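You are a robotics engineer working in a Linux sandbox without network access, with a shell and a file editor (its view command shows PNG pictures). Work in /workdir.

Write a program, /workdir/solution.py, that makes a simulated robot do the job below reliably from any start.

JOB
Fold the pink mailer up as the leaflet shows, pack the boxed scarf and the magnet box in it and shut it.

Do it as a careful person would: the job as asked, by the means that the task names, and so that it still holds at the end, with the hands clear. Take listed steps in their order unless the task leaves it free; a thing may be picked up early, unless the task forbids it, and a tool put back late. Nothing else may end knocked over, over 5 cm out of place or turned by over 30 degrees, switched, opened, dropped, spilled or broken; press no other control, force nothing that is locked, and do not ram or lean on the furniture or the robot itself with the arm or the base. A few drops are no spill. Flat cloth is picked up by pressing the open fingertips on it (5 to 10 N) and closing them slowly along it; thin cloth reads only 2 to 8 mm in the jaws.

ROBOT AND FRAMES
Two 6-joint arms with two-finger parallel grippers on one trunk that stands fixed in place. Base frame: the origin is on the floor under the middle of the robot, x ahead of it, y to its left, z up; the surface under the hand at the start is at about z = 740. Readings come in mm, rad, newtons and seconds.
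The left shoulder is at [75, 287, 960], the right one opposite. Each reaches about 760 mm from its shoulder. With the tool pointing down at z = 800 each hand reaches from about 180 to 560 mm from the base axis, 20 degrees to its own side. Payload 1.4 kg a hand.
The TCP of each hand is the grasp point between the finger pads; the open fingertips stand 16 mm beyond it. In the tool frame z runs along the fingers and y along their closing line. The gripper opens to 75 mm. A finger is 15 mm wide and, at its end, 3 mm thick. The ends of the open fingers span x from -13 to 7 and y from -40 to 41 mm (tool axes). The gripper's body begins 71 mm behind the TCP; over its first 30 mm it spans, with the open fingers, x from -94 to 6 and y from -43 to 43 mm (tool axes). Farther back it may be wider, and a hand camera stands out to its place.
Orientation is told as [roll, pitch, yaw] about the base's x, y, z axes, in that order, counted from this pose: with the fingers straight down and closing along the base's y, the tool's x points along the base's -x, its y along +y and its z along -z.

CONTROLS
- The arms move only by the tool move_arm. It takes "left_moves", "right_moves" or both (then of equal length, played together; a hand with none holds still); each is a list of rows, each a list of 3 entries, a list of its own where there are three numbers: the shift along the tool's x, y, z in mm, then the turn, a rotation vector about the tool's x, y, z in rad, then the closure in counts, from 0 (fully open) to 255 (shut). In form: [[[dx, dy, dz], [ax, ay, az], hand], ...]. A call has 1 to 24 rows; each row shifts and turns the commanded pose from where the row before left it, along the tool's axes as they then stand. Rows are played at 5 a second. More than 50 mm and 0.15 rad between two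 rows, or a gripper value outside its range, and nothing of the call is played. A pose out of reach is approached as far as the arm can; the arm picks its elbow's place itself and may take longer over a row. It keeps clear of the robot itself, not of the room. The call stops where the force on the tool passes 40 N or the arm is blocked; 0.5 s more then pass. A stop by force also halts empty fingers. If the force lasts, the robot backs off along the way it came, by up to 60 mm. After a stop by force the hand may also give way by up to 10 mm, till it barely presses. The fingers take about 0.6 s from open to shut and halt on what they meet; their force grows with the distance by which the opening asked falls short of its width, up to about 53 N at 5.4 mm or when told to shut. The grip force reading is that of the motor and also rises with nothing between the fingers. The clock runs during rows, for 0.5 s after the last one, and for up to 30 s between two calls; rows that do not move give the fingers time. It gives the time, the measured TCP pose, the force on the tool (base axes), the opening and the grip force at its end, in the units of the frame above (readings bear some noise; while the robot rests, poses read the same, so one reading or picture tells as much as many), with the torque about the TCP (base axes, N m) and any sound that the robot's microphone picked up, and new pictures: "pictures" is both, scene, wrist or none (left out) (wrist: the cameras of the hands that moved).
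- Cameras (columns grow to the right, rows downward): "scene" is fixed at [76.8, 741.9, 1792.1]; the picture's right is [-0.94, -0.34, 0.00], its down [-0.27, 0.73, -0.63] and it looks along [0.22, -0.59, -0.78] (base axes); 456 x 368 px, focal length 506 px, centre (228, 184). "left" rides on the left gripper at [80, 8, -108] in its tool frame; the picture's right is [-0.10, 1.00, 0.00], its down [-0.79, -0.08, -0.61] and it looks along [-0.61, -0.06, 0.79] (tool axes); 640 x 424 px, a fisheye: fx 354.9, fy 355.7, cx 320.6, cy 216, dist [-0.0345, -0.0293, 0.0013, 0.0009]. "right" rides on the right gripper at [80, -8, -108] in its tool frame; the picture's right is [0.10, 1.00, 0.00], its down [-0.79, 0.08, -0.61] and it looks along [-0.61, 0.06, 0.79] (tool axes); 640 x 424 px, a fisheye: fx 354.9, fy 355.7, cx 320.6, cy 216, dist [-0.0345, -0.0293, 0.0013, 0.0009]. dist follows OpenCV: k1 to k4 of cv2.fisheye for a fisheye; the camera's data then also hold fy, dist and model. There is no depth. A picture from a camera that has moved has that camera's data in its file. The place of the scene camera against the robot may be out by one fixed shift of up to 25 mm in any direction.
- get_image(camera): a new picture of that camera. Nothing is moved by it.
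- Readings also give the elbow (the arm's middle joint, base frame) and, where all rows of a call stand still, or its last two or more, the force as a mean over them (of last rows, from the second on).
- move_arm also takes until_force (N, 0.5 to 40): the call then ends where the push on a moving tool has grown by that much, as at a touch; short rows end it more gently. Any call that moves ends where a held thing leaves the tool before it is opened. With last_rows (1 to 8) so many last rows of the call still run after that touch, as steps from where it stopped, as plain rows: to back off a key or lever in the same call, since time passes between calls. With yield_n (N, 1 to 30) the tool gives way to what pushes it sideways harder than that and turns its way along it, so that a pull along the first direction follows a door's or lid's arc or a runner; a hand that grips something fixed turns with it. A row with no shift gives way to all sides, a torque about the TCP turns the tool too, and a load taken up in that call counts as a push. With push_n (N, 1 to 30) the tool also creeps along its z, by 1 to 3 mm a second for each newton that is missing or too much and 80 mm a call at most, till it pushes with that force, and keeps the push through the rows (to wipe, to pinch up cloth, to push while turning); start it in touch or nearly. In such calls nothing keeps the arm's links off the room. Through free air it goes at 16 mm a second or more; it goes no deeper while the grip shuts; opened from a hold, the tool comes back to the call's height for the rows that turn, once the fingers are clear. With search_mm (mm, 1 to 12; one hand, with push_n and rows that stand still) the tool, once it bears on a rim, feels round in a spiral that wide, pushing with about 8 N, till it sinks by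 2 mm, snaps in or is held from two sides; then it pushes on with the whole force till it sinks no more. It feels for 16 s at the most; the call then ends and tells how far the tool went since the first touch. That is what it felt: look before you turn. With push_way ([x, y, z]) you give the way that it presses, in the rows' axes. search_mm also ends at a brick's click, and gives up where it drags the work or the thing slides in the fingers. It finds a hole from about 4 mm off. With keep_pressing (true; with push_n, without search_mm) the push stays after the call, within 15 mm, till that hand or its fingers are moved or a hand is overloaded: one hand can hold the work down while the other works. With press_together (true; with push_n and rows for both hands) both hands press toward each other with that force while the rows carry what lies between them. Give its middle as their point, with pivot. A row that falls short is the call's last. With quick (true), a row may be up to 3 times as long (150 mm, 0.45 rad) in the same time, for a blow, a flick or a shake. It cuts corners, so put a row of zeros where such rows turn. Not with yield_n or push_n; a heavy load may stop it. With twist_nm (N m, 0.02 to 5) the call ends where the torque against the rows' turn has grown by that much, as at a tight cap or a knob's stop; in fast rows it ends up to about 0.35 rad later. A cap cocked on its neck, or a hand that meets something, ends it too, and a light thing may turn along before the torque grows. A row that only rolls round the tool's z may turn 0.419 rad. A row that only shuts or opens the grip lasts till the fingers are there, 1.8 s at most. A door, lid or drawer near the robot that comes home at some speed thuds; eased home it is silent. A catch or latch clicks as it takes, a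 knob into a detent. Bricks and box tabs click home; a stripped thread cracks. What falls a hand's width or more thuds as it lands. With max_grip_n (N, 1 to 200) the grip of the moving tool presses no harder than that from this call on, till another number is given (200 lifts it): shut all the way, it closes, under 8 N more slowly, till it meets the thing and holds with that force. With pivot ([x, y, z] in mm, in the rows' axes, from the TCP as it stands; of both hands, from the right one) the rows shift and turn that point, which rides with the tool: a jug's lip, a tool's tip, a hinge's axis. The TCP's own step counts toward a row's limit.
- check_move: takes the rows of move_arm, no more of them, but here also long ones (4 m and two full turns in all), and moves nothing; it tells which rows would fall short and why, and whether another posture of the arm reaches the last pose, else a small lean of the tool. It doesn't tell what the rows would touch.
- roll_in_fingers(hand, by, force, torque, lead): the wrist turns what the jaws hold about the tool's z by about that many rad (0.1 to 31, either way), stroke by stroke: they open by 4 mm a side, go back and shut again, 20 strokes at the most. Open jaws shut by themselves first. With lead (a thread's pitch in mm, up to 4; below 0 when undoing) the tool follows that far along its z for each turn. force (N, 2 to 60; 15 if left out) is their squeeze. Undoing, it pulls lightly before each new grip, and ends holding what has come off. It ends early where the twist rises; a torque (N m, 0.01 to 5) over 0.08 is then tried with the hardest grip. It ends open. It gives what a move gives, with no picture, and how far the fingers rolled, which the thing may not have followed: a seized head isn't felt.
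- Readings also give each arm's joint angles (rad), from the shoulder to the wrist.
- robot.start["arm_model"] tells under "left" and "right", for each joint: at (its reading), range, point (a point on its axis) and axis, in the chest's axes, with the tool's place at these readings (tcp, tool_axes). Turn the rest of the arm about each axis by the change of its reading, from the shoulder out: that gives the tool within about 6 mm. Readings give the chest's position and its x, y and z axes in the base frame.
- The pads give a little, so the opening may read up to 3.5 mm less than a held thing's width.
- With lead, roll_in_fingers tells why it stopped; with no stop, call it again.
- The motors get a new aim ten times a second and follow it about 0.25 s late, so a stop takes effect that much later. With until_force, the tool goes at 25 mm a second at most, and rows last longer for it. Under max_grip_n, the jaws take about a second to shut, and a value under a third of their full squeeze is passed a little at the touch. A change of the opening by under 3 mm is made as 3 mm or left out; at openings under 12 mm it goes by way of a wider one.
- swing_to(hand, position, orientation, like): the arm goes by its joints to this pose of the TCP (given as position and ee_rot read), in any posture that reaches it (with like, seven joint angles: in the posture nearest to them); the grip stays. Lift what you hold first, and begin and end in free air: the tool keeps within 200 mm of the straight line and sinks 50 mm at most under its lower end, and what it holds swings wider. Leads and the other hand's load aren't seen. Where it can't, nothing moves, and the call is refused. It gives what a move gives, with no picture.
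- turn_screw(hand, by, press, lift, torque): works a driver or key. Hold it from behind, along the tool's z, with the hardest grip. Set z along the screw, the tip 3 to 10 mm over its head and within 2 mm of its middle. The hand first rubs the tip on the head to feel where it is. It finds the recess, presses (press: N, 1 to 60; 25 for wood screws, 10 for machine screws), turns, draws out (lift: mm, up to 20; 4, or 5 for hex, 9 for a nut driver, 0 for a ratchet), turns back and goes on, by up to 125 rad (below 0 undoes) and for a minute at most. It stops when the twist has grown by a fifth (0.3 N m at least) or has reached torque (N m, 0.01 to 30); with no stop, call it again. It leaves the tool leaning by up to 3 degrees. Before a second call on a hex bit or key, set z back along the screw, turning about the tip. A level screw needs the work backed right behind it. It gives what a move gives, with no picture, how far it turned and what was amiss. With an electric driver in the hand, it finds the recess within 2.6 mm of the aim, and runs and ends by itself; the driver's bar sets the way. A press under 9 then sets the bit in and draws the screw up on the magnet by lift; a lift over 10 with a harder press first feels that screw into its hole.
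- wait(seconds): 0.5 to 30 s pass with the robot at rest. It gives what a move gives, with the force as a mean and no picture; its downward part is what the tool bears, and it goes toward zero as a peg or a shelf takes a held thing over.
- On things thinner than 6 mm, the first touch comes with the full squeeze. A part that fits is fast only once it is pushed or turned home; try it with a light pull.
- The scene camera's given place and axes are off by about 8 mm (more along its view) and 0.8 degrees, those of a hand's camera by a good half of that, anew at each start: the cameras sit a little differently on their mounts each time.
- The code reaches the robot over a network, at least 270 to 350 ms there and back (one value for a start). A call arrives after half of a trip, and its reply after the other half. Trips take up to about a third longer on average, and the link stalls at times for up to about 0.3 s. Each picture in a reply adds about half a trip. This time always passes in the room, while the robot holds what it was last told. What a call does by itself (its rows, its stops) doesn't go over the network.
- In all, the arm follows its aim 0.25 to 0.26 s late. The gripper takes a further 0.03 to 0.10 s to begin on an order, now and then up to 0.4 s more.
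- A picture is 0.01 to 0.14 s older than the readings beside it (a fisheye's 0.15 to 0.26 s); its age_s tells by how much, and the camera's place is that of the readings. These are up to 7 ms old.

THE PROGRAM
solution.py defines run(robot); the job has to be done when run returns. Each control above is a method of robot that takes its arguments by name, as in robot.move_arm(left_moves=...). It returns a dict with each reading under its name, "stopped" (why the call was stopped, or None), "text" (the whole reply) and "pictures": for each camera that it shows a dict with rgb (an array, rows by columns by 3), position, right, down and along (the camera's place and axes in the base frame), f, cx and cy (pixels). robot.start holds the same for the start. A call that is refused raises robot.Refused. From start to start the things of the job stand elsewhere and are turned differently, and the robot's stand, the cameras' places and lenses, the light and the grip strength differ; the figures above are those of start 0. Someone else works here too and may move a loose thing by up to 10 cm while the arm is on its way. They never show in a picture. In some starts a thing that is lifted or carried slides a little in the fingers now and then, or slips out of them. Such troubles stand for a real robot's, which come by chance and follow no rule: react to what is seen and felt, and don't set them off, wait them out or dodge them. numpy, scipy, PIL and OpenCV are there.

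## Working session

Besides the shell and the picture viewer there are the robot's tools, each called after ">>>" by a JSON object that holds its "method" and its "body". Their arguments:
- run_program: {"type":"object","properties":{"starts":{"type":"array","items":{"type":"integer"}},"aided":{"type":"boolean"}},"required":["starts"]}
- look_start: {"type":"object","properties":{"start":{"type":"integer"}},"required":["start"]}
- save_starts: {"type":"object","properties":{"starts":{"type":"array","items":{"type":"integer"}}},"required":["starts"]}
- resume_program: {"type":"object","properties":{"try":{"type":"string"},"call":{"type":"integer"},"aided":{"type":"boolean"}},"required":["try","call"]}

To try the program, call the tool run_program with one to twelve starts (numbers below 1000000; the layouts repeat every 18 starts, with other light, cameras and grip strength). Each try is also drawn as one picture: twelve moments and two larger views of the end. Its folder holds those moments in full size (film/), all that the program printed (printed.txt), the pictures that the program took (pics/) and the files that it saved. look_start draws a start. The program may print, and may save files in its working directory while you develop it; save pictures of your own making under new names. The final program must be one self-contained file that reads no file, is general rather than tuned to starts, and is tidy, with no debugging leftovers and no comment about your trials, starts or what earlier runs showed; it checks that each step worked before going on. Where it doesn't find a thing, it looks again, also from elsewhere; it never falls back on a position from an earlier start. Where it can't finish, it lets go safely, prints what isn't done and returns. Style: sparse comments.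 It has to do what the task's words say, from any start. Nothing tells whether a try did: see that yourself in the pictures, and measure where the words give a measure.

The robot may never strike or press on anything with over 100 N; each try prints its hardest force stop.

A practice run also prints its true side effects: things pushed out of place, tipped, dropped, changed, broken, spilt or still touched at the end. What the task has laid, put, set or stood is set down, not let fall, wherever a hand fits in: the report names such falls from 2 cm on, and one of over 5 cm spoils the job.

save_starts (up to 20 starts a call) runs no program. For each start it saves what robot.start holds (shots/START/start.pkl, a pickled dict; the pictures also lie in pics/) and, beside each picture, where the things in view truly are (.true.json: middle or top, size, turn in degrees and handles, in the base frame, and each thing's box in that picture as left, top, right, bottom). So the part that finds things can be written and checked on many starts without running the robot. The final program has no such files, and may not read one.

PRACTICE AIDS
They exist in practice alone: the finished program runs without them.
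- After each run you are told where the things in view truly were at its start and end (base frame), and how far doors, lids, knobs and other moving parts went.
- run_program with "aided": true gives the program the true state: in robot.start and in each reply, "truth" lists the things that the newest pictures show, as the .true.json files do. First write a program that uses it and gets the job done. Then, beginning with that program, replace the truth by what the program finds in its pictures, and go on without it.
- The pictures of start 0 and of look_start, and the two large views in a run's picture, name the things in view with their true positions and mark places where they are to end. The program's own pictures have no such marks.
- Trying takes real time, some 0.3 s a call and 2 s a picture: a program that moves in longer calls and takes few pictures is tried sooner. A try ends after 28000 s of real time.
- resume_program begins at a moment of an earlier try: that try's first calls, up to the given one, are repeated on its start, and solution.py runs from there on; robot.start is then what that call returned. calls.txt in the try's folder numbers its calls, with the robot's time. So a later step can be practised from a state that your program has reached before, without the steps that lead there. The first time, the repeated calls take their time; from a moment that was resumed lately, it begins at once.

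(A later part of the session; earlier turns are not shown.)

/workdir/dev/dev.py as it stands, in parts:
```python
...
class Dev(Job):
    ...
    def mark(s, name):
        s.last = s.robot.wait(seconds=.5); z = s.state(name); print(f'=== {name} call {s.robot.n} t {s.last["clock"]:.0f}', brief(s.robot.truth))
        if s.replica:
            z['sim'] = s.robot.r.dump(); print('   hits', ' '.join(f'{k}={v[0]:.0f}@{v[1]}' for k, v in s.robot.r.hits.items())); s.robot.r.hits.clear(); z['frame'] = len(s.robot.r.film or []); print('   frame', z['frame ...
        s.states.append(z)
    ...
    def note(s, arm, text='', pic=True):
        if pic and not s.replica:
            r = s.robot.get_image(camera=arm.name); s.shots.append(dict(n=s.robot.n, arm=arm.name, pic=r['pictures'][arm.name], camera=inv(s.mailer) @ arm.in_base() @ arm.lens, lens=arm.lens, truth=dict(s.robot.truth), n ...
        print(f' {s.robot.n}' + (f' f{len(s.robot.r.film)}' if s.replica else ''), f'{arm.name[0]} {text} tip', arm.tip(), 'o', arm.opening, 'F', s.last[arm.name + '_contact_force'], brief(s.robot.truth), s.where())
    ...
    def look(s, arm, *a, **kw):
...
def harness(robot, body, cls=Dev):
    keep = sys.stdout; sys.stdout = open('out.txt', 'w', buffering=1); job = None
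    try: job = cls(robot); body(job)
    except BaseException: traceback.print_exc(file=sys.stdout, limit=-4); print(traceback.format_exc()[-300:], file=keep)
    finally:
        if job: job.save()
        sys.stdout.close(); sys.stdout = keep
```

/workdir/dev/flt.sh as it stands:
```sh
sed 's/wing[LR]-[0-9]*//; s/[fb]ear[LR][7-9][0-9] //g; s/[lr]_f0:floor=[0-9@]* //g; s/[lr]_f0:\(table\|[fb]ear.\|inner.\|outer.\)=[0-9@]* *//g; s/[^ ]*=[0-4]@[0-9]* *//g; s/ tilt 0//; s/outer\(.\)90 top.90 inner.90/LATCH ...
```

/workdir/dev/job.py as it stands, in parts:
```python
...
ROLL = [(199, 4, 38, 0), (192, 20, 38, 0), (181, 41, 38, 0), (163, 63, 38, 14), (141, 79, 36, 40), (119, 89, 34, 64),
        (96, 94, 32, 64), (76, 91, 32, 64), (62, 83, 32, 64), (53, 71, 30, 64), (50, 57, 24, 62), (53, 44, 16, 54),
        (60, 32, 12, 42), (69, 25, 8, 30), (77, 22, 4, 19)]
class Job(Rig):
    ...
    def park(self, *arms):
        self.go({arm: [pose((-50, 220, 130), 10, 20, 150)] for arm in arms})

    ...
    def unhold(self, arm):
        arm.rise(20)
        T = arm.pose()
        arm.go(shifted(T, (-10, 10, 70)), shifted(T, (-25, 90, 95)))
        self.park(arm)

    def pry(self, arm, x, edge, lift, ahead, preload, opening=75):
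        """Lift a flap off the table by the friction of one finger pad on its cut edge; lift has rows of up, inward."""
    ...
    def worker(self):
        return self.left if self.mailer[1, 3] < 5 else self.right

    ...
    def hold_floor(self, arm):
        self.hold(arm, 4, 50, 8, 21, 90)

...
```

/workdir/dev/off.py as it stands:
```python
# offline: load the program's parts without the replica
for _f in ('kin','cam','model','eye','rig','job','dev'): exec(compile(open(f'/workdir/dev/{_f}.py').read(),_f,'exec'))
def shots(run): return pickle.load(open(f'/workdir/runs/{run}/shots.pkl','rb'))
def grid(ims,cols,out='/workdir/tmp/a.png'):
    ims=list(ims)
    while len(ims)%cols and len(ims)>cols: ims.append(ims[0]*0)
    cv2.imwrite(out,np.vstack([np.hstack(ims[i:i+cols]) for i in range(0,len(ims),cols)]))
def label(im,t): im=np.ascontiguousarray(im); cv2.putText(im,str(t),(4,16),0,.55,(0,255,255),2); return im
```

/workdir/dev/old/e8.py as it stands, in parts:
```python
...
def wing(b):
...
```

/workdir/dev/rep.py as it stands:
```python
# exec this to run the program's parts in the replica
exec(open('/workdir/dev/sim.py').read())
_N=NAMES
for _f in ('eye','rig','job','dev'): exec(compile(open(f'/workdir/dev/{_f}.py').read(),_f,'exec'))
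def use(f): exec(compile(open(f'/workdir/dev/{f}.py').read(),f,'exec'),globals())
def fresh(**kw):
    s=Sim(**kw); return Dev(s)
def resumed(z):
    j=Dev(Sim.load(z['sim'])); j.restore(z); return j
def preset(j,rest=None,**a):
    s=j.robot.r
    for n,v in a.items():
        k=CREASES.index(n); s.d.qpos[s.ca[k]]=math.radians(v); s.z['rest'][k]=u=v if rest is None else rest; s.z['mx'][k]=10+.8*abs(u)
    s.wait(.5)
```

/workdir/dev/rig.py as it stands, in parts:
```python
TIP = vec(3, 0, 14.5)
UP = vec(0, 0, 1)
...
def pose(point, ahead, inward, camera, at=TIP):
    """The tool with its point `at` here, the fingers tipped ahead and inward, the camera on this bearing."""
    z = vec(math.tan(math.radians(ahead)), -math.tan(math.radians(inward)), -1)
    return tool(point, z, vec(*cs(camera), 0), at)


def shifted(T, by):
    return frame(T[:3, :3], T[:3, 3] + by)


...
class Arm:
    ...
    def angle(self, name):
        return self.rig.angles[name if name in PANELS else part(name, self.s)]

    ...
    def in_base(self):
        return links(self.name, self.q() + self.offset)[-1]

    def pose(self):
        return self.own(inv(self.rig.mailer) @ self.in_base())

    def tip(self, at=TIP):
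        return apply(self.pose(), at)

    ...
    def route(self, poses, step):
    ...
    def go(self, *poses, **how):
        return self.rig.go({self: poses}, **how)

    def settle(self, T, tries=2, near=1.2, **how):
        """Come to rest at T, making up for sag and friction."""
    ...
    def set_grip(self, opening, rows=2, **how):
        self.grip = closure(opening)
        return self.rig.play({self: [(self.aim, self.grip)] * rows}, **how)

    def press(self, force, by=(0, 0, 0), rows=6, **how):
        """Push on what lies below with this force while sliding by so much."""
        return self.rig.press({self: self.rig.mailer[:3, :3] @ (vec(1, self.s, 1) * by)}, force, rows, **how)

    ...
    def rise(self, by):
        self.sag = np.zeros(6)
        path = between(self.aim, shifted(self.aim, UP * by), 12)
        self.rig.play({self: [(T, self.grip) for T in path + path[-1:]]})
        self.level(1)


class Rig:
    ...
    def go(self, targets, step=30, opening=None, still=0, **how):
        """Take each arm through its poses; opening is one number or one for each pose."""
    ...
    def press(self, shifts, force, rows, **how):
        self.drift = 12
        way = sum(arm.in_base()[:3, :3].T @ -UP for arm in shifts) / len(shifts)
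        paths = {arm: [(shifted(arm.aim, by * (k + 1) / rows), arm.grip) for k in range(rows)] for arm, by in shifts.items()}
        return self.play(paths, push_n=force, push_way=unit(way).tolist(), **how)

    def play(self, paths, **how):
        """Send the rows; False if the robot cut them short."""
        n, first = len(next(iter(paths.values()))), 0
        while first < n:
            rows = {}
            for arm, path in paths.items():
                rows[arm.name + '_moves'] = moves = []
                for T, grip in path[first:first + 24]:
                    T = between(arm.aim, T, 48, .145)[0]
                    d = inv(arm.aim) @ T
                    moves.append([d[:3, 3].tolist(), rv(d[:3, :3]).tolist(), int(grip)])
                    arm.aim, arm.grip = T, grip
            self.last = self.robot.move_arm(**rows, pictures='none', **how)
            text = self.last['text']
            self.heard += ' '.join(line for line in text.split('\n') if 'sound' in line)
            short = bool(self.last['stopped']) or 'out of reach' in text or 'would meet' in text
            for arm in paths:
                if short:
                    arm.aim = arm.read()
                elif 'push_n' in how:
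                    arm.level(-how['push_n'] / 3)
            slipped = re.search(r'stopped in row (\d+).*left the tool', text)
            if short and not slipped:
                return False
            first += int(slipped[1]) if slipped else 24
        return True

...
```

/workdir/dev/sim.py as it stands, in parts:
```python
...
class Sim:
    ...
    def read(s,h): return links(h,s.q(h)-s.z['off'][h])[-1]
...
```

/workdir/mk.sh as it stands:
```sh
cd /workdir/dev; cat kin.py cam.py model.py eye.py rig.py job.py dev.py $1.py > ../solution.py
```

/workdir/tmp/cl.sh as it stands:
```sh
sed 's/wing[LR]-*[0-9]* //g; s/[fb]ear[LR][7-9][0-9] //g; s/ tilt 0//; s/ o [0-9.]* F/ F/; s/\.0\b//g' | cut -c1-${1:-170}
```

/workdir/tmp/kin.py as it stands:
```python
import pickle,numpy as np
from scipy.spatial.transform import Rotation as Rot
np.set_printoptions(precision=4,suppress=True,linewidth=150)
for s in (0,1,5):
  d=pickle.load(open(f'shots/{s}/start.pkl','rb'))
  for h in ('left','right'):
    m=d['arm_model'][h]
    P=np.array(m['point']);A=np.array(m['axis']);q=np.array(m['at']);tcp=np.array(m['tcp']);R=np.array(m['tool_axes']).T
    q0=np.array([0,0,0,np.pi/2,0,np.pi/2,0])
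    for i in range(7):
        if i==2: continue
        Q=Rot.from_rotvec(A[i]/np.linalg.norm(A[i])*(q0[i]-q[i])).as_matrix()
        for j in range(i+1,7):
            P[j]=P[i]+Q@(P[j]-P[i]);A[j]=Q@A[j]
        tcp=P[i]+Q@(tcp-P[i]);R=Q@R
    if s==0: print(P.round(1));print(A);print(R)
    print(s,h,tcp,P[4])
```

```bash
cd /workdir && cat > dev/x8.py <<'E'

SIDE_LIFT = [(6, 0), (14, 0), (34, -3), (48, 1), (58, 7), (70, 15), (82, 26)]
def rat(y, z, inward=38, opening=0): return pose((-13, y, z), 27, inward, 180, TIP - [0, opening / 2, 0])
def s_pry(j):
    arm = j.worker().other
    j.pry(arm, -6, 214.7, SIDE_LIFT, 22, 26, opening=56)
def s_roll(j):
    arm = j.worker().other
    arm.go(rat(238, 60, 25), rat(232, 14), opening=0, still=2)
    j.look(arm)
    arm.settle(rat(224, 7), 1)
    j.note(arm, 'before')
    rows = [(199, 7, 38, 0)] + ROLL[1:]
    for part_ in (rows[:6], rows[6:8], rows[8:10], rows[10:12], rows[12:14], rows[14:]):
        arm.go(*[rat(*row) for row in part_], opening=[row[3] for row in part_], step=10, still=1)
        j.note(arm, 'roll')
def s_latch(j):
    arm = j.worker().other
    arm.go(rat(78, 24, 0, 16), opening=16, still=1); j.note(arm, 'lean')
    for grip, force in ((13, 20), (13, 30), (22, 30)):
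        arm.set_grip(0, rows=5, max_grip_n=grip); j.note(arm, f'pinch {grip}')
        arm.press(force, rows=6); j.note(arm, f'press {force}')
        if 'click' in j.heard: break
    arm.go(rat(70, 25, 0, 30), opening=30, still=2, max_grip_n=200); j.note(arm, 'open')
    if arm.angle('top') < 0: pass
    j.look(arm)
def s_out(j):
    arm = j.worker().other
    if arm.angle('top') > 80:
        arm.go(rat(70, 80, 0, 30), rat(90, 110, 10, 30), still=1); j.look(arm); j.park(arm)
def s_survey(j): pass
def s_nudge(j): pass
STEPS = [s_nudge, s_pry, s_roll, s_latch, s_out]
def body(j, until=None):
    names = [f.__name__ for f in STEPS]
    for f in STEPS[names.index(j.done) + 1 if j.done else 0:]:
        f(j); j.mark(f.__name__)
        if f.__name__ == until: break
def run(robot): harness(robot, body)
E
SAVE=0 SHOW='===|hits|!|pried|roll|pinch|press|before' python dev/var.py x8 s_nudge s_out ab | sh dev/flt.sh; sh mk.sh x8
```

```text
a  171 f50 r pried tip [  2.1 146.5  84.8] o 56.0 F [-1.0, -4.2, -4.8] front91 back91  outerR19 topR30 innerR20 M [ 405. -145.] 0
a === s_pry call 174 t 299 front91 back91  outerR6 topR10 innerR5
a  178 f67 r before tip [-13.3 224.4   6.9] o 0 F [0.8, -3.6, 4.6] front91 back91  outerR6 topR10 innerR5 M [ 405. -145.] 0
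a  179 f83 r roll tip [-11.1 144.2  72.1] o 64.1 F [7.6, -8.5, 1.1] front91 back91  outerR59 topR26 innerR15 M [ 405. -145.] 0
a  180 f89 r roll tip [-11.1  99.5  76.4] o 64.1 F [8.8, -5.8, 1.3] front90 back91  outerR88 topR24 innerR14 M [ 405. -145.] 0
a  181 f94 r roll tip [-11.   79.7  57.8] o 64.1 F [0.8, -5.4, 9.1] front90 back91  outerR90 topR64 innerR17 M [ 405. -145.] 0
a  182 f99 r roll tip [-10.9  73.7  38.2] o 54.2 F [8.9, -2.1, 1.2] front90 back90  outerR90 topR103 innerR17 M [ 405. -145.] 0
a  183 f102 r roll tip [-10.3  74.4  26.8] o 30.1 F [0.8, -0.3, 10.2] front90 back90  outerR88 topR104 innerR47 M [ 405. -145.] 0
a  184 f104 r roll tip [-10.3  78.9  23.8] o 19.3 F [-7.6, -2.2, 7.6] front90 back90  outerR88 topR104 innerR62 M [ 405. -145.] 0
a === s_roll call 185 t 314 front90 back90  outerR88 topR104 innerR62
a    hits GAP fing-1_2-fing1_1=30@97 GAP fing-1_2-fing1_2=27@99 GAP fing-1_2-rail=22@104 
a  187 f111 r pinch 13 tip [-10.3  83.   24.1] o 10.0 F [-3.7, -1.8, -0.0] front90 back90  outerR89 topR90 innerR90 M [ 405. -145.] 0
a  188 f117 r press 20 tip [-9.7 83.1 22.1] o 9.9 F [-8.5, -1.3, 27.5] front90 back90  LATCHR M [ 405. -145.] 0
a === s_latch call 191 t 320 front90 back90  LATCHR
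a    hits GAP fing-1_2-rail=16@106
a === s_out call 195 t 324 front90 back90  LATCHR
a    hits GAP rail-rail=24@121
b  200 f50 l pried tip [  2.3 148.   81. ] o 56.0 F [-1.6, 4.2, -4.7] front91 back84 outerL15 topL36 innerL18  M [411.  26.] 0
b === s_pry call 203 t 328 front91 back84 outerL3 topL13 innerL3 
b  207 f67 l before tip [-12.9 224.6   7.1] o 0 F [1.9, 3.4, 5.6] front91 back83 outerL3 topL13 innerL3  M [411.  26.] 0
b  208 f83 l roll tip [-11.5 145.2  71.7] o 64.1 F [8.8, 4.9, 0.7] front91 back83 outerL55 topL34 innerL15  M [412.  26.] -0
b  209 f90 l roll tip [-11.4 101.8  77.1] o 64.1 F [-6.0, 4.4, 6.2] front91 back83 outerL84 topL31 innerL14  M [412.  26.] -0
b  210 f95 l roll tip [-11.6  80.4  57.7] o 64.1 F [-5.7, 5.7, 7.0] front91 back83 outerL90 topL64 innerL16  M [412.  26.] -0
b  211 f99 l roll tip [-10.6  72.7  41.3] o 54.2 F [-8.0, 5.8, 6.7] front91 back83 outerL90 topL93 innerL23  M [412.  26.] -0
b  212 f102 l roll tip [-9.6 74.5 27.6] o 30.1 F [-7.3, 4.3, 5.9] front91 back84 outerL88 topL94 innerL57  M [412.  27.] -0
b  213 f104 l roll tip [-9.5 79.7 24.9] o 19.3 F [-7.4, 5.5, 6.6] front91 back84 outerL88 topL94 innerL72  M [412.  27.] -0
b === s_roll call 214 t 344 front91 back84 outerL88 topL94 innerL72 
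b    hits GAP fing-1_1-fing1_2=29@99 GAP rail-fing1_2=26@103 
b  216 f111 l pinch 13 tip [-9.8 83.7 24.9] o 10.2 F [-3.4, 3.5, 1.6] front91 back84 outerL89 topL90 innerL90  M [412.  27.] -0
b  217 f117 l press 20 tip [-9.2 83.8 23.3] o 10.1 F [-5.9, 1.2, 26.7] front91 back84 outerL89 topL90 innerL90  M [412.  27.] -0
b === s_latch call 220 t 350 front91 back84 LATCHL 
b    hits GAP rail-fing1_2=19@106
b === s_out call 224 t 354 front91 back83 LATCHL 
b    hits GAP rail-fing1_2=25@121 GAP rail-rail=34@122
```

>>> {"method": "resume_program", "body": {"try": "020_start1", "call": 216, "aided": true}}

```text
start 1: the program ran to its end; ended at 490 s after 48 calls; force stops 0; side effects: mailer is still touched; mailer left inner is still touched; picture: runs/021_start1/film.png
truly, at the start (base frame, mm): pink mailer middle [431.0, 20.0, 741.0], turned -90.0 degrees; boxed scarf middle [508.0, 365.0, 749.0], turned -76.0 degrees; pink mailer inside top [435.0, 20.0, 743.0], turned -90.0 degrees; magnet box middle [501.0, -305.0, 748.0], turned -91.0 degrees; pink mailer right front ear middle [348.0, -89.0, 741.0], turned to -0.0 degrees (shut 90.0, open 0.0); pink mailer front wall middle [347.0, 20.0, 741.0], turned to 0.0 degrees (shut 90.0, open 0.0); pink mailer right outer wall middle [431.0, -99.0, 741.0], turned to -0.0 degrees (shut 90.0, open 0.0); pink mailer right wall top middle [431.0, -133.0, 741.0], turned to 0.0 degrees (shut 90.0, open 0.0); pink mailer right inner wall middle [431.0, -166.0, 741.0], turned to 0.0 degrees (shut 90.0, open 0.0); pink mailer left front ear middle [348.0, 129.0, 741.0], turned to -0.0 degrees (shut 90.0, open 0.0); pink mailer right back ear middle [514.0, -88.0, 741.0], turned to 0.0 degrees (shut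 90.0, open 0.0); pink mailer back wall middle [516.0, 20.0, 741.0], turned to -0.0 degrees (shut 90.0, open 0.0); pink mailer left outer wall middle [431.0, 139.0, 741.0], turned to -0.0 degrees (shut 90.0, open 0.0); pink mailer left wall top middle [431.0, 173.0, 741.0], turned to 0.0 degrees (shut 90.0, open 0.0); pink mailer left inner wall middle [431.0, 206.0, 741.0], turned to 0.0 degrees (shut 90.0, open 0.0); pink mailer left back ear middle [514.0, 129.0, 741.0], turned to 0.0 degrees (shut 90.0, open 0.0)
truly, at the end (base frame, mm): pink mailer middle [426.0, 30.0, 741.0], turned -97.0 degrees; boxed scarf middle [508.0, 365.0, 749.0], turned -76.0 degrees; magnet box middle [501.0, -305.0, 748.0], turned -91.0 degrees; pink mailer left front ear middle [406.0, 119.0, 771.0], turned to 89.4 degrees (shut 90.0, open 0.0); pink mailer left inner wall middle [435.0, 103.0, 776.0], turned to 87.9 degrees (shut 90.0, open 0.0); pink mailer left outer wall middle [437.0, 119.0, 772.0], turned to 88.6 degrees (shut 90.0, open 0.0); pink mailer left wall top middle [437.0, 116.0, 804.0], turned to 74.6 degrees (shut 90.0, open 0.0); pink mailer right front ear middle [384.0, -52.0, 771.0], turned to 85.2 degrees (shut 90.0, open 0.0); pink mailer right back ear middle [447.0, -60.0, 773.0], turned to 84.0 degrees (shut 90.0, open 0.0); pink mailer right outer wall middle [410.0, -88.0, 742.0], turned to 0.0 degrees (shut 90.0, open 0.0); pink mailer back wall middle [482.0, 23.0, 772.0], turned to 85.1 degrees (shut 90.0, open 0.0); pink mailer front wall middle [371.0, 37.0, 772.0], turned to 88.9 degrees (shut 90.0, open 0.0); pink mailer right wall top middle [406.0, -121.0, 742.0], turned to 0.0 degrees (shut 90.0, open 0.0); pink mailer left lid wing middle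 [502.0, 121.0, 855.0], turned to 1.3 degrees (shut 90.0, open 0.0); pink mailer right lid wing middle [474.0, -76.0, 855.0], turned to 7.3 degrees (shut 90.0, open 0.0); pink mailer lid middle [490.0, 22.0, 854.0], turned to -1.3 degrees (shut 90.0, open 0.0)
truly, parts that move: pink mailer right front ear turns from 90 (shut) to 0 (open) degrees: -0 at the start, -33.4 to 149.1 on the way, 85.2 at the end; pink mailer front wall turns from 90 (shut) to 0 (open) degrees: 0 at the start, 0 to 149.9 on the way, 88.9 at the end; pink mailer right outer wall turns from 90 (shut) to 0 (open) degrees: -0 at the start, -0.1 to 1.5 on the way, 0 at the end; pink mailer right wall top turns from 90 (shut) to 0 (open) degrees: 0 at the start, -0.1 to 0.1 on the way, 0 at the end; pink mailer right inner wall turns from 90 (shut) to 0 (open) degrees: 0 at the start, 0 to 0.1 on the way, -0 at the end; pink mailer left front ear turns from 90 (shut) to 0 (open) degrees: -0 at the start, -40.6 to 150.6 on the way, 89.4 at the end; pink mailer right back ear turns from 90 (shut) to 0 (open) degrees: 0 at the start, -28.1 to 148.2 on the way, 84 at the end; pink mailer back wall turns from 90 (shut) to 0 (open) degrees: -0 at the start, -0 to 149.1 on the way, 85.1 at the end
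```

```bash
cd /workdir; cat runs/021*/out.txt | sh tmp/cl.sh 200
```

```text
resumed /workdir/runs/020_start1/states.pkl s_nudge
 218 l look 120/155 tip [  9.4 194.2  19.4] moved [3.  2.  1.5] front90 back85 tuck32 M [422, 31] -7
 224 l pried tip [  4.  145.6  83. ] F [0.9, 1.6, -3.5] front90 back85 outerL16 topL38 innerL14 tuck32 M [422, 31] -7
 226 l look 116/164 tip [ -2.1 200.6  90.6] moved [-1.1 -0.7 -0.2] front90 back85 topL14 tuck32 M [423, 31] -7
=== s_pry call 227 t 444 front90 back85 topL14 tuck32
 229 l look 115/164 tip [-18.9 229.6  16.1] moved [ 2.8 -1.1 -0.1] front90 back85 topL14 tuck32 M [423, 31] -6
 232 l before tip [-12.6 225.3   5.3] F [-3.9, -0.3, 2.6] front90 back85 topL14 tuck32 M [423, 31] -6
 234 l roll tip [-11.1 144.9  69.4] F [5.2, 2.2, -1.3] front89 back84 outerL55 topL38 innerL9 tuck32 M [424, 30] -7
 236 l roll tip [-13.3 100.8  73.2] F [0.1, 2.2, 1.5] front89 back84 outerL89 topL29 innerL5 tuck32 M [424, 30] -7
 238 l roll tip [-12.7  77.3  55.6] F [0.4, 2.3, 4.2] front89 back84 outerL90 topL71 innerL10 tuck32 M [425, 30] -7
 240 l roll tip [-9.  67.9 39.2] F [-3.2, 1.3, 4] front89 back85 outerL90 topL86 innerL28 tuck32 M [425, 30] -7
 242 l roll tip [-7.3 74.4 24.7] F [-5, 2.9, 2.8] front89 back85 outerL89 topL95 innerL57 tuck32 M [425, 30] -7
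 244 l roll tip [-7.4 77.9 23.5] F [-4.6, 3.9, 6.3] front89 back85 outerL89 topL95 innerL67 tuck32 M [425, 30] -7
=== s_roll call 245 t 467 front89 back85 outerL89 topL94 innerL68 tuck32
 247 l lean tip [-7.4 77.3 24.5] F [-3.8, 6.3, 3.9] front89 back85 outerL90 topL88 innerL74 tuck32 M [425, 30] -7
 249 l pinch 13 tip [-7.2 77.7 24.5] F [-4.2, 4.2, 4.4] front89 back85 outerL90 topL88 innerL75 tuck32 M [425, 30] -7
 251 l press 20 tip [-5.9 78.8 19.3] F [-7, 4, 18.2] front89 back85 outerL90 topL87 innerL77 tuck32 M [425, 30] -7
 253 l pinch 13 tip [-5.7 78.9 19.2] F [-6.4, 3.3, 17] front89 back85 outerL90 topL87 innerL77 tuck32 M [425, 30] -7
 255 l press 30 tip [-2.7 79.2  2. ] F [-6.8, 3.7, 28.3] front89 back85 outerL90 topL78 innerL91 tuck32 M [425, 30] -7
 257 l pinch 22 tip [-2.7 78.7  1.9] F [-5, 3.4, 27.5] front89 back85 outerL90 topL76 innerL93 tuck32 M [425, 30] -7
 259 l press 30 tip [-4.4 79.8 -2.6] F [-9.3, 5.4, 34.9] front89 back85 outerL90 topL76 innerL93 tuck32 M [425, 30] -7
 261 l open tip [-9.8 80.2 19.6] F [0.5, -1.1, -3.6] front89 back85 outerL89 topL75 innerL88 tuck32 M [425, 30] -7
 262 l look 1/14 tip [-13.3  80.7  19.6] moved [-3.5  0.6  0. ] front89 back85 outerL89 topL75 innerL88 tuck32 M [425, 30] -7
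=== s_latch call 263 t 489 front89 back85 outerL89 topL75 innerL88 tuck32
=== s_out call 264 t 490 front89 back85 outerL89 topL75 innerL88 tuck32
```

```bash
cd /workdir; grep -E '^ 2[456][0-9] ' runs/021*/out.txt | sed 's/[fb]ear[LR][7-9][0-9] //g; s/wing[LR]-*[0-9]* //g' | cut -c1-170; cat > tmp/v1.py <<'E'
exec(open('/workdir/dev/off.py').read())
S=shots('021_start1')
grid([label(z['pic']['rgb'][...,::-1],f"{z['n']} {z.get('note','look')}") for z in S[-9:-3]],3)
E
python tmp/v1.py
```

```text
 240 l roll tip [-9.  67.9 39.2] o 53.9 F [-3.2, 1.3, 4.0] front89 back85 outerL90 topL86 innerL28 tuck32 M [425.0, 30.0] -7 tilt 0
 242 l roll tip [-7.3 74.4 24.7] o 30.0 F [-5.0, 2.9, 2.8] front89 back85 outerL89 topL95 innerL57 tuck32 M [425.0, 30.0] -7 tilt 0
 244 l roll tip [-7.4 77.9 23.5] o 21.1 F [-4.6, 3.9, 6.3] front89 back85 outerL89 topL95 innerL67 tuck32 M [425.0, 30.0] -7 tilt 0
 247 l lean tip [-7.4 77.3 24.5] o 20.4 F [-3.8, 6.3, 3.9] front89 back85 outerL90 topL88 innerL74 tuck32 M [425.0, 30.0] -7 tilt 0
 249 l pinch 13 tip [-7.2 77.7 24.5] o 20.6 F [-4.2, 4.2, 4.4] front89 back85 outerL90 topL88 innerL75 tuck32 M [425.0, 30.0] -7 tilt 0
 251 l press 20 tip [-5.9 78.8 19.3] o 21.5 F [-7.0, 4.0, 18.2] front89 back85 outerL90 topL87 innerL77 tuck32 M [425.0, 30.0] -7 tilt 0
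 253 l pinch 13 tip [-5.7 78.9 19.2] o 21.4 F [-6.4, 3.3, 17.0] front89 back85 outerL90 topL87 innerL77 tuck32 M [425.0, 30.0] -7 tilt 0
 255 l press 30 tip [-2.7 79.2  2. ] o 21.0 F [-6.8, 3.7, 28.3] front89 back85 outerL90 topL78 innerL91 tuck32 M [425.0, 30.0] -7 tilt 0
 257 l pinch 22 tip [-2.7 78.7  1.9] o 20.5 F [-5.0, 3.4, 27.5] front89 back85 outerL90 topL76 innerL93 tuck32 M [425.0, 30.0] -7 tilt 0
 259 l press 30 tip [-4.4 79.8 -2.6] o 20.4 F [-9.3, 5.4, 34.9] front89 back85 outerL90 topL76 innerL93 tuck32 M [425.0, 30.0] -7 tilt 0
 261 l open tip [-9.8 80.2 19.6] o 30.0 F [0.5, -1.1, -3.6] front89 back85 outerL89 topL75 innerL88 tuck32 M [425.0, 30.0] -7 tilt 0
 262 l look 1/14 tip [-13.3  80.7  19.6] moved [-3.5  0.6  0. ] front89 back85 outerL89 topL75 innerL88 tuck32 M [425.0, 30.0] -7 tilt 0
```

View /workdir/tmp/a.png

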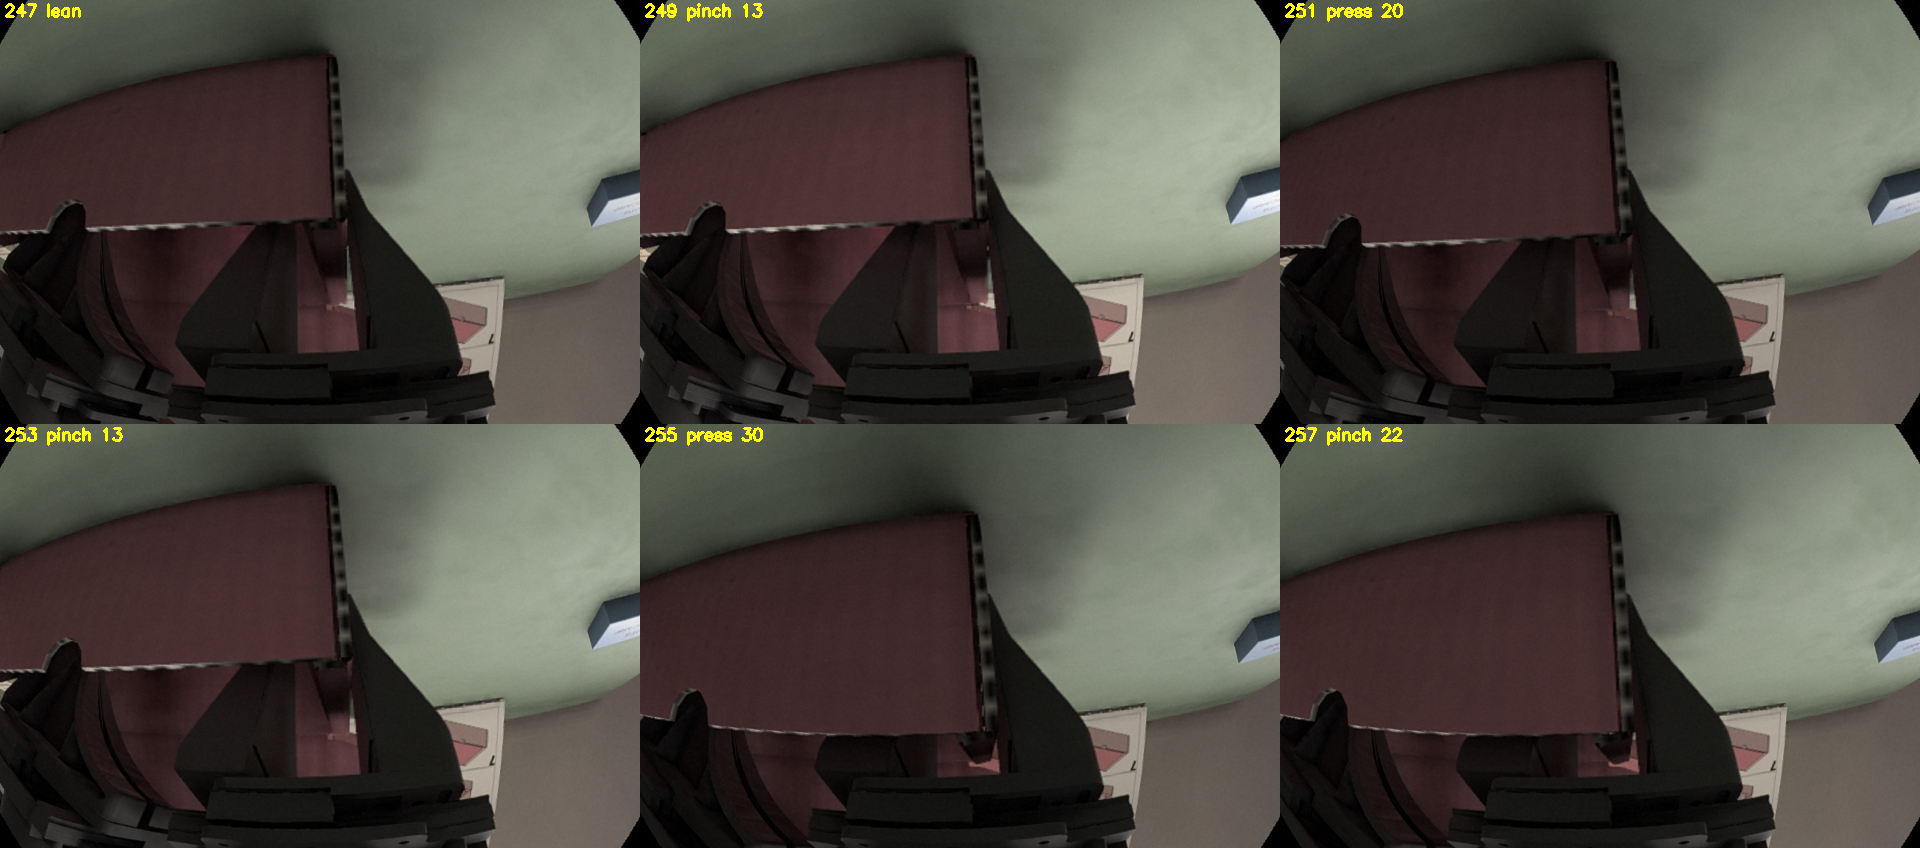

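```bash
cd /workdir && python - <<'E'
s=open('dev/x8.py').read()
a=s.index('def s_roll'); b=s.index('def s_out')
s=s[:a]+'''def rat(y, z, inward=38, opening=0, ahead=27, x=-13): return pose((x, y, z), ahead, inward, 180, TIP - [0, opening / 2, 0])
def s_roll(j):
    arm = j.worker().other
    arm.go(rat(238, 60, 25), rat(232, 14), opening=0, still=2)
    j.look(arm)
    arm.settle(rat(224, 7), 1)
    rows = [(199, 7, 38, 0)] + ROLL[1:13] + [(62, 21, 6, 36, 31, -8), (65, 13, 0, 30, 34, -4)]
    for part_ in (rows[:12], rows[12:]):
        arm.go(*[rat(*row) for row in part_], opening=[row[3] for row in part_], step=10, still=1)
        j.note(arm, 'roll')
def s_latch(j):
    arm = j.worker().other
    arm.go(rat(70, 15, 0, 22, 34, -4), rat(75, 18, 0, 16, 34, -4), rat(80, 21, 0, 9, 34, -4), opening=(22, 14, 6), step=2, still=2); j.note(arm, 'closed')
    arm.set_grip(0, rows=5, max_grip_n=14); j.note(arm, 'pinch')
    for k in range(2):
        arm.press(30, rows=8); j.note(arm, 'press')
        if 'click' in j.heard: break
    for lean in (-3, 3, -6):
        if 'click' in j.heard: break
        T = rat(80, arm.tip()[2] - 8, lean, 9, 34, -4)
        j.play({arm: [(U, arm.grip) for U in arm.route([T], 3)[0]] * 1 + [(arm.route([T], 30)[0][-1], arm.grip)] * 3}, push_n=25, push_way=(arm.in_base()[:3, :3].T @ -UP).tolist()); j.note(arm, f'lean {lean}')
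    arm.go(rat(72, 25, 0, 26), opening=26, still=2, max_grip_n=200); j.note(arm, 'open')
'''+s[b:]
open('dev/x8.py','w').write(s)
E
sh mk.sh x8
```

```text
(no output)
```

>>> {"method": "resume_program", "body": {"try": "020_start1", "call": 216, "aided": true}}

```text
start 1: the program ran to its end; ended at 484 s after 39 calls; force stops 2, the hardest at 42 N; side effects: mailer is still touched; mailer left inner is still touched; mailer front is still touched; picture: runs/022_start1/film.png
truly, at the start (base frame, mm): pink mailer middle [431.0, 20.0, 741.0], turned -90.0 degrees; boxed scarf middle [508.0, 365.0, 749.0], turned -76.0 degrees; pink mailer inside top [435.0, 20.0, 743.0], turned -90.0 degrees; magnet box middle [501.0, -305.0, 748.0], turned -91.0 degrees; pink mailer right front ear middle [348.0, -89.0, 741.0], turned to -0.0 degrees (shut 90.0, open 0.0); pink mailer front wall middle [347.0, 20.0, 741.0], turned to 0.0 degrees (shut 90.0, open 0.0); pink mailer right outer wall middle [431.0, -99.0, 741.0], turned to -0.0 degrees (shut 90.0, open 0.0); pink mailer right wall top middle [431.0, -133.0, 741.0], turned to 0.0 degrees (shut 90.0, open 0.0); pink mailer right inner wall middle [431.0, -166.0, 741.0], turned to 0.0 degrees (shut 90.0, open 0.0); pink mailer left front ear middle [348.0, 129.0, 741.0], turned to -0.0 degrees (shut 90.0, open 0.0); pink mailer right back ear middle [514.0, -88.0, 741.0], turned to 0.0 degrees (shut 90.0, open 0.0); pink mailer back wall middle [516.0, 20.0, 741.0], turned to -0.0 degrees (shut 90.0, open 0.0); pink mailer left outer wall middle [431.0, 139.0, 741.0], turned to -0.0 degrees (shut 90.0, open 0.0); pink mailer left wall top middle [431.0, 173.0, 741.0], turned to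 0.0 degrees (shut 90.0, open 0.0); pink mailer left inner wall middle [431.0, 206.0, 741.0], turned to 0.0 degrees (shut 90.0, open 0.0); pink mailer left back ear middle [514.0, 129.0, 741.0], turned to 0.0 degrees (shut 90.0, open 0.0)
truly, at the end (base frame, mm): pink mailer middle [443.0, 19.0, 741.0], turned -98.0 degrees; boxed scarf middle [508.0, 365.0, 749.0], turned -76.0 degrees; pink mailer inside top [447.0, 19.0, 743.0], turned -98.0 degrees; magnet box middle [501.0, -305.0, 748.0], turned -91.0 degrees; pink mailer left outer wall middle [455.0, 107.0, 772.0], turned to 89.7 degrees (shut 90.0, open 0.0); pink mailer left front ear middle [423.0, 108.0, 772.0], turned to 89.5 degrees (shut 90.0, open 0.0); pink mailer left inner wall middle [454.0, 100.0, 774.0], turned to 100.1 degrees (shut 90.0, open 0.0); pink mailer left wall top middle [455.0, 104.0, 803.0], turned to 80.2 degrees (shut 90.0, open 0.0); pink mailer right front ear middle [399.0, -62.0, 772.0], turned to 85.1 degrees (shut 90.0, open 0.0); pink mailer left back ear middle [486.0, 99.0, 772.0], turned to 89.5 degrees (shut 90.0, open 0.0); pink mailer front wall middle [388.0, 27.0, 772.0], turned to 87.2 degrees (shut 90.0, open 0.0); pink mailer right back ear middle [462.0, -72.0, 772.0], turned to 84.0 degrees (shut 90.0, open 0.0); pink mailer right outer wall middle [426.0, -99.0, 742.0], turned to 0.1 degrees (shut 90.0, open 0.0); pink mailer back wall middle [498.0, 12.0, 772.0], turned to 87.5 degrees (shut 90.0, open 0.0); pink mailer right wall top middle [421.0, -132.0, 742.0], turned to 0.0 degrees (shut 90.0, open 0.0); pink mailer left lid wing middle [515.0, 109.0, 855.0], turned to 1.3 degrees (shut 90.0, open 0.0)
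truly, parts that move: pink mailer right front ear turns from 90 (shut) to 0 (open) degrees: -0 at the start, -0 to 85.2 on the way, 85.1 at the end; pink mailer front wall turns from 90 (shut) to 0 (open) degrees: 0 at the start, 0 to 89.8 on the way, 87.2 at the end; pink mailer right outer wall turns from 90 (shut) to 0 (open) degrees: -0 at the start, -0 to 1.2 on the way, 0.1 at the end; pink mailer right wall top turns from 90 (shut) to 0 (open) degrees: 0 at the start, 0 to 0.1 on the way, 0 at the end; pink mailer right inner wall turns from 90 (shut) to 0 (open) degrees: 0 at the start, 0 to 0 on the way, -0 at the end; pink mailer left front ear turns from 90 (shut) to 0 (open) degrees: -0 at the start, -0 to 90.1 on the way, 89.5 at the end; pink mailer right back ear turns from 90 (shut) to 0 (open) degrees: 0 at the start, 0 to 84.1 on the way, 84 at the end; pink mailer back wall turns from 90 (shut) to 0 (open) degrees: -0 at the start, -0 to 87.5 on the way, 87.5 at the end
```

```bash
cd /workdir; cat > tmp/cl.sh <<'E'
sed 's/wing[LR]-*[0-9]* //g; s/[fb]ear[LR][7-9][0-9] //g; s/ tilt 0//; s/\.0\b//g' | cut -c1-${1:-170}
E
cat runs/022*/out.txt | sh tmp/cl.sh 200
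```

```text
resumed /workdir/runs/020_start1/states.pkl s_nudge
 218 l look 97/132 tip [  9.1 194.6  19.4] moved [3.  2.  1.4] front90 back85 tuck32 M [422, 31] -7
 224 l pried tip [  4.8 145.1  83. ] o 56.4 F [1, 1.6, -3.5] front90 back85 outerL16 topL39 innerL14 tuck32 M [422, 31] -7
 226 l look 117/168 tip [ -2.3 200.3  90.4] moved [-1.3 -1.4 -0.2] front90 back85 topL14 tuck32 M [423, 31] -7
=== s_pry call 227 t 444 front90 back85 topL14 tuck32
 229 l look 118/181 tip [-19.5 230.3  17.1] moved [ 2.1 -0.3  0.5] front90 back85 topL14 tuck32 M [423, 31] -6
 234 l roll tip [-9.4 67.4 40.1] o 53.9 F [-4.9, 1.3, 4.7] front89 back85 outerL90 topL86 innerL27 tuck32 M [425, 29] -8
 236 l roll tip [-5.9 73.4 10.5] o 30.4 F [-2.5, 2.5, 4.3] front89 back85 outerL89 topL95 innerL65 tuck32 M [425, 29] -8
=== s_roll call 237 t 462 front89 back85 outerL89 topL95 innerL65 tuck32
 239 l closed tip [-5.  83.3 14.2] o 8.6 F [5.7, -2.3, -9.2] front89 back85 outerL90 topL68 innerL112 tuck32 M [425, 29] -7 tilt 1
 241 l pinch tip [-5.2 83.3 14.2] o 8.6 F [3.9, -2.7, -8.9] front89 back85 outerL90 topL68 innerL112 tuck32 M [425, 30] -7 tilt 1
   ! 242 stopped in row 6 (left hand): the force on the tool passed its limit at 42 N (the readings are from after the stop); the commanded pose is now the measured one
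 243 l press tip [-5.1 86.   8.3] o 8.8 F [-7.2, 3.4, 14.1] front89 back85 outerL90 topL73 innerL107 tuck32 M [426, 30] -7
   ! 244 stopped in row 4 (left hand): the force on the tool passed its limit at 41 N (the readings are from after the stop); the commanded pose is now the measured one
 245 l press tip [-4.  85.9  8.6] o 8.9 F [-9.8, 4.6, 14.4] front89 back85 outerL90 topL74 innerL106 tuck32 M [426, 29] -8
 247 l lean -3 tip [ 8.6 80.   3.8] o 9.8 F [-10, 6.5, 25.3] front89 back85 outerL90 topL79 innerL102 tuck32 M [437, 24] -8
 249 l lean 3 tip [ 9.4 81.4  2.8] o 9.2 F [-11, 0.7, 29.1] front88 back85 outerL90 topL80 innerL100 tuck32 M [437, 24] -8
   ! 250 left hand out of reach, approached as far as the arm can: row 2 (row 2: the arm would meet the robot's body; short by 0 mm and 0.017 rad)
   ! 250 heard: click, click
 251 l lean -6 tip [13.9 76.1  4.1] o 10.1 F [-7.4, 10.2, 23.7] front88 back85 outerL90 topL80 innerL100 tuck32 M [443, 19] -8
   ! 252 left hand out of reach, approached as far as the arm can: row 1 (row 1: the arm would meet the other arm; short by 12 mm and 0.07 rad)
 253 l open tip [14.7 77.6  5. ] o 13 F [-4.5, 2.4, 15.2] front87 back87 outerL90 topL80 innerL100 tuck32 M [443, 19] -8
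=== s_latch call 254 t 483 front87 back87 outerL90 topL80 innerL100 tuck32
=== s_out call 255 t 484 front87 back88 outerL90 topL80 innerL100 tuck32
```

```bash
cd /workdir && sed -i "s/if 'sound' in line/if line.startswith(('heard', 'sound'))/" dev/rig.py && python - <<'E'
s=open('dev/x8.py').read()
a=s.index('def s_latch'); b=s.index('def s_survey')
s=s[:a]+'''def s_latch(j):
    arm = j.worker().other
    arm.go(rat(70, 15, 0, 22, 34, -4), rat(75, 18, 0, 16, 34, -4), rat(80, 22, 0, 9, 34, -4), opening=(22, 14, 8), step=2, still=2); j.note(arm, 'closed')
    arm.press(12, rows=6); j.note(arm, 'press')
    arm.press(22, rows=6); j.note(arm, 'press')
    arm.set_grip(22, rows=4); arm.rise(6); j.note(arm, 'open')
    T = arm.pose()
    arm.go(shifted(T, (0, 0, 70)), step=12, still=1); j.look(arm)
def s_out(j):
    arm = j.worker().other
    T = pose((0, 84, 72), 22, 0, 180)
    arm.settle(T, 1, opening=4); j.note(arm, 'over')
    for f in (5, 12, 20, 28):
        arm.press(f, rows=5); j.note(arm, f'ridge {f}')
    arm.rise(20); j.look(arm); j.park(arm)
def s_side2(j):
    w = j.worker(); j.unhold(w); j.hold_floor(w.other)
    j.worker = lambda: w.other
    for f in (s_pry, s_roll, s_latch, s_out): f(j)
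'''+s[b:].replace('s_out]','s_out, s_side2]')
open('dev/x8.py','w').write(s)
E
sh mk.sh x8
```

```text
(no output)
```

>>> {"method": "resume_program", "body": {"try": "020_start1", "call": 216, "aided": true}}

```text
start 1: the program ran to its end; ended at 586 s after 102 calls; force stops 0; side effects: mailer is still touched; mailer flap is still touched; picture: runs/023_start1/film.png
truly, at the start (base frame, mm): pink mailer middle [431.0, 20.0, 741.0], turned -90.0 degrees; boxed scarf middle [508.0, 365.0, 749.0], turned -76.0 degrees; pink mailer inside top [435.0, 20.0, 743.0], turned -90.0 degrees; magnet box middle [501.0, -305.0, 748.0], turned -91.0 degrees; pink mailer right front ear middle [348.0, -89.0, 741.0], turned to -0.0 degrees (shut 90.0, open 0.0); pink mailer front wall middle [347.0, 20.0, 741.0], turned to 0.0 degrees (shut 90.0, open 0.0); pink mailer right outer wall middle [431.0, -99.0, 741.0], turned to -0.0 degrees (shut 90.0, open 0.0); pink mailer right wall top middle [431.0, -133.0, 741.0], turned to 0.0 degrees (shut 90.0, open 0.0); pink mailer right inner wall middle [431.0, -166.0, 741.0], turned to 0.0 degrees (shut 90.0, open 0.0); pink mailer left front ear middle [348.0, 129.0, 741.0], turned to -0.0 degrees (shut 90.0, open 0.0); pink mailer right back ear middle [514.0, -88.0, 741.0], turned to 0.0 degrees (shut 90.0, open 0.0); pink mailer back wall middle [516.0, 20.0, 741.0], turned to -0.0 degrees (shut 90.0, open 0.0); pink mailer left outer wall middle [431.0, 139.0, 741.0], turned to -0.0 degrees (shut 90.0, open 0.0); pink mailer left wall top middle [431.0, 173.0, 741.0], turned to 0.0 degrees (shut 90.0, open 0.0); pink mailer left inner wall middle [431.0, 206.0, 741.0], turned to 0.0 degrees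 (shut 90.0, open 0.0); pink mailer left back ear middle [514.0, 129.0, 741.0], turned to 0.0 degrees (shut 90.0, open 0.0)
truly, at the end (base frame, mm): pink mailer middle [429.0, 29.0, 741.0], turned -98.0 degrees; boxed scarf middle [508.0, 365.0, 749.0], turned -76.0 degrees; pink mailer inside top [433.0, 28.0, 743.0], turned -98.0 degrees; magnet box middle [501.0, -305.0, 748.0], turned -91.0 degrees; pink mailer left back ear middle [474.0, 106.0, 773.0], turned to 94.8 degrees (shut 90.0, open 0.0); pink mailer left front ear middle [408.0, 126.0, 772.0], turned to 68.8 degrees (shut 90.0, open 0.0); pink mailer left outer wall middle [445.0, 147.0, 741.0], turned to 0.0 degrees (shut 90.0, open 0.0); pink mailer front wall middle [373.0, 37.0, 772.0], turned to 85.0 degrees (shut 90.0, open 0.0); pink mailer back wall middle [486.0, 21.0, 772.0], turned to 83.1 degrees (shut 90.0, open 0.0); pink mailer left wall top middle [450.0, 180.0, 742.0], turned to 2.2 degrees (shut 90.0, open 0.0); pink mailer left lid wing middle [512.0, 118.0, 854.0], turned to 1.2 degrees (shut 90.0, open 0.0); pink mailer lid middle [498.0, 19.0, 854.0], turned to -2.8 degrees (shut 90.0, open 0.0); pink mailer left inner wall middle [454.0, 213.0, 743.0], turned to 0.7 degrees (shut 90.0, open 0.0); pink mailer right back ear middle [451.0, -62.0, 773.0], turned to 84.2 degrees (shut 90.0, open 0.0); pink mailer right front ear middle [382.0, -59.0, 772.0], turned to 68.1 degrees (shut 90.0, open 0.0); pink mailer right inner wall middle [404.0, -156.0, 742.0], turned to -0.1 degrees (shut 90.0, open 0.0)
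truly, parts that move: pink mailer right front ear turns from 90 (shut) to 0 (open) degrees: -0 at the start, -0 to 112.6 on the way, 68.1 at the end; pink mailer front wall turns from 90 (shut) to 0 (open) degrees: 0 at the start, 0 to 90.6 on the way, 85 at the end; pink mailer right outer wall turns from 90 (shut) to 0 (open) degrees: -0 at the start, -0 to 1 on the way, 0.1 at the end; pink mailer right wall top turns from 90 (shut) to 0 (open) degrees: 0 at the start, -1 to 0.1 on the way, 0 at the end; pink mailer right inner wall turns from 90 (shut) to 0 (open) degrees: 0 at the start, -1 to 0 on the way, -0.1 at the end; pink mailer left front ear turns from 90 (shut) to 0 (open) degrees: -0 at the start, -0 to 94.2 on the way, 68.8 at the end; pink mailer right back ear turns from 90 (shut) to 0 (open) degrees: 0 at the start, 0 to 126 on the way, 84.2 at the end; pink mailer back wall turns from 90 (shut) to 0 (open) degrees: -0 at the start, -0 to 92.6 on the way, 83.1 at the end
```

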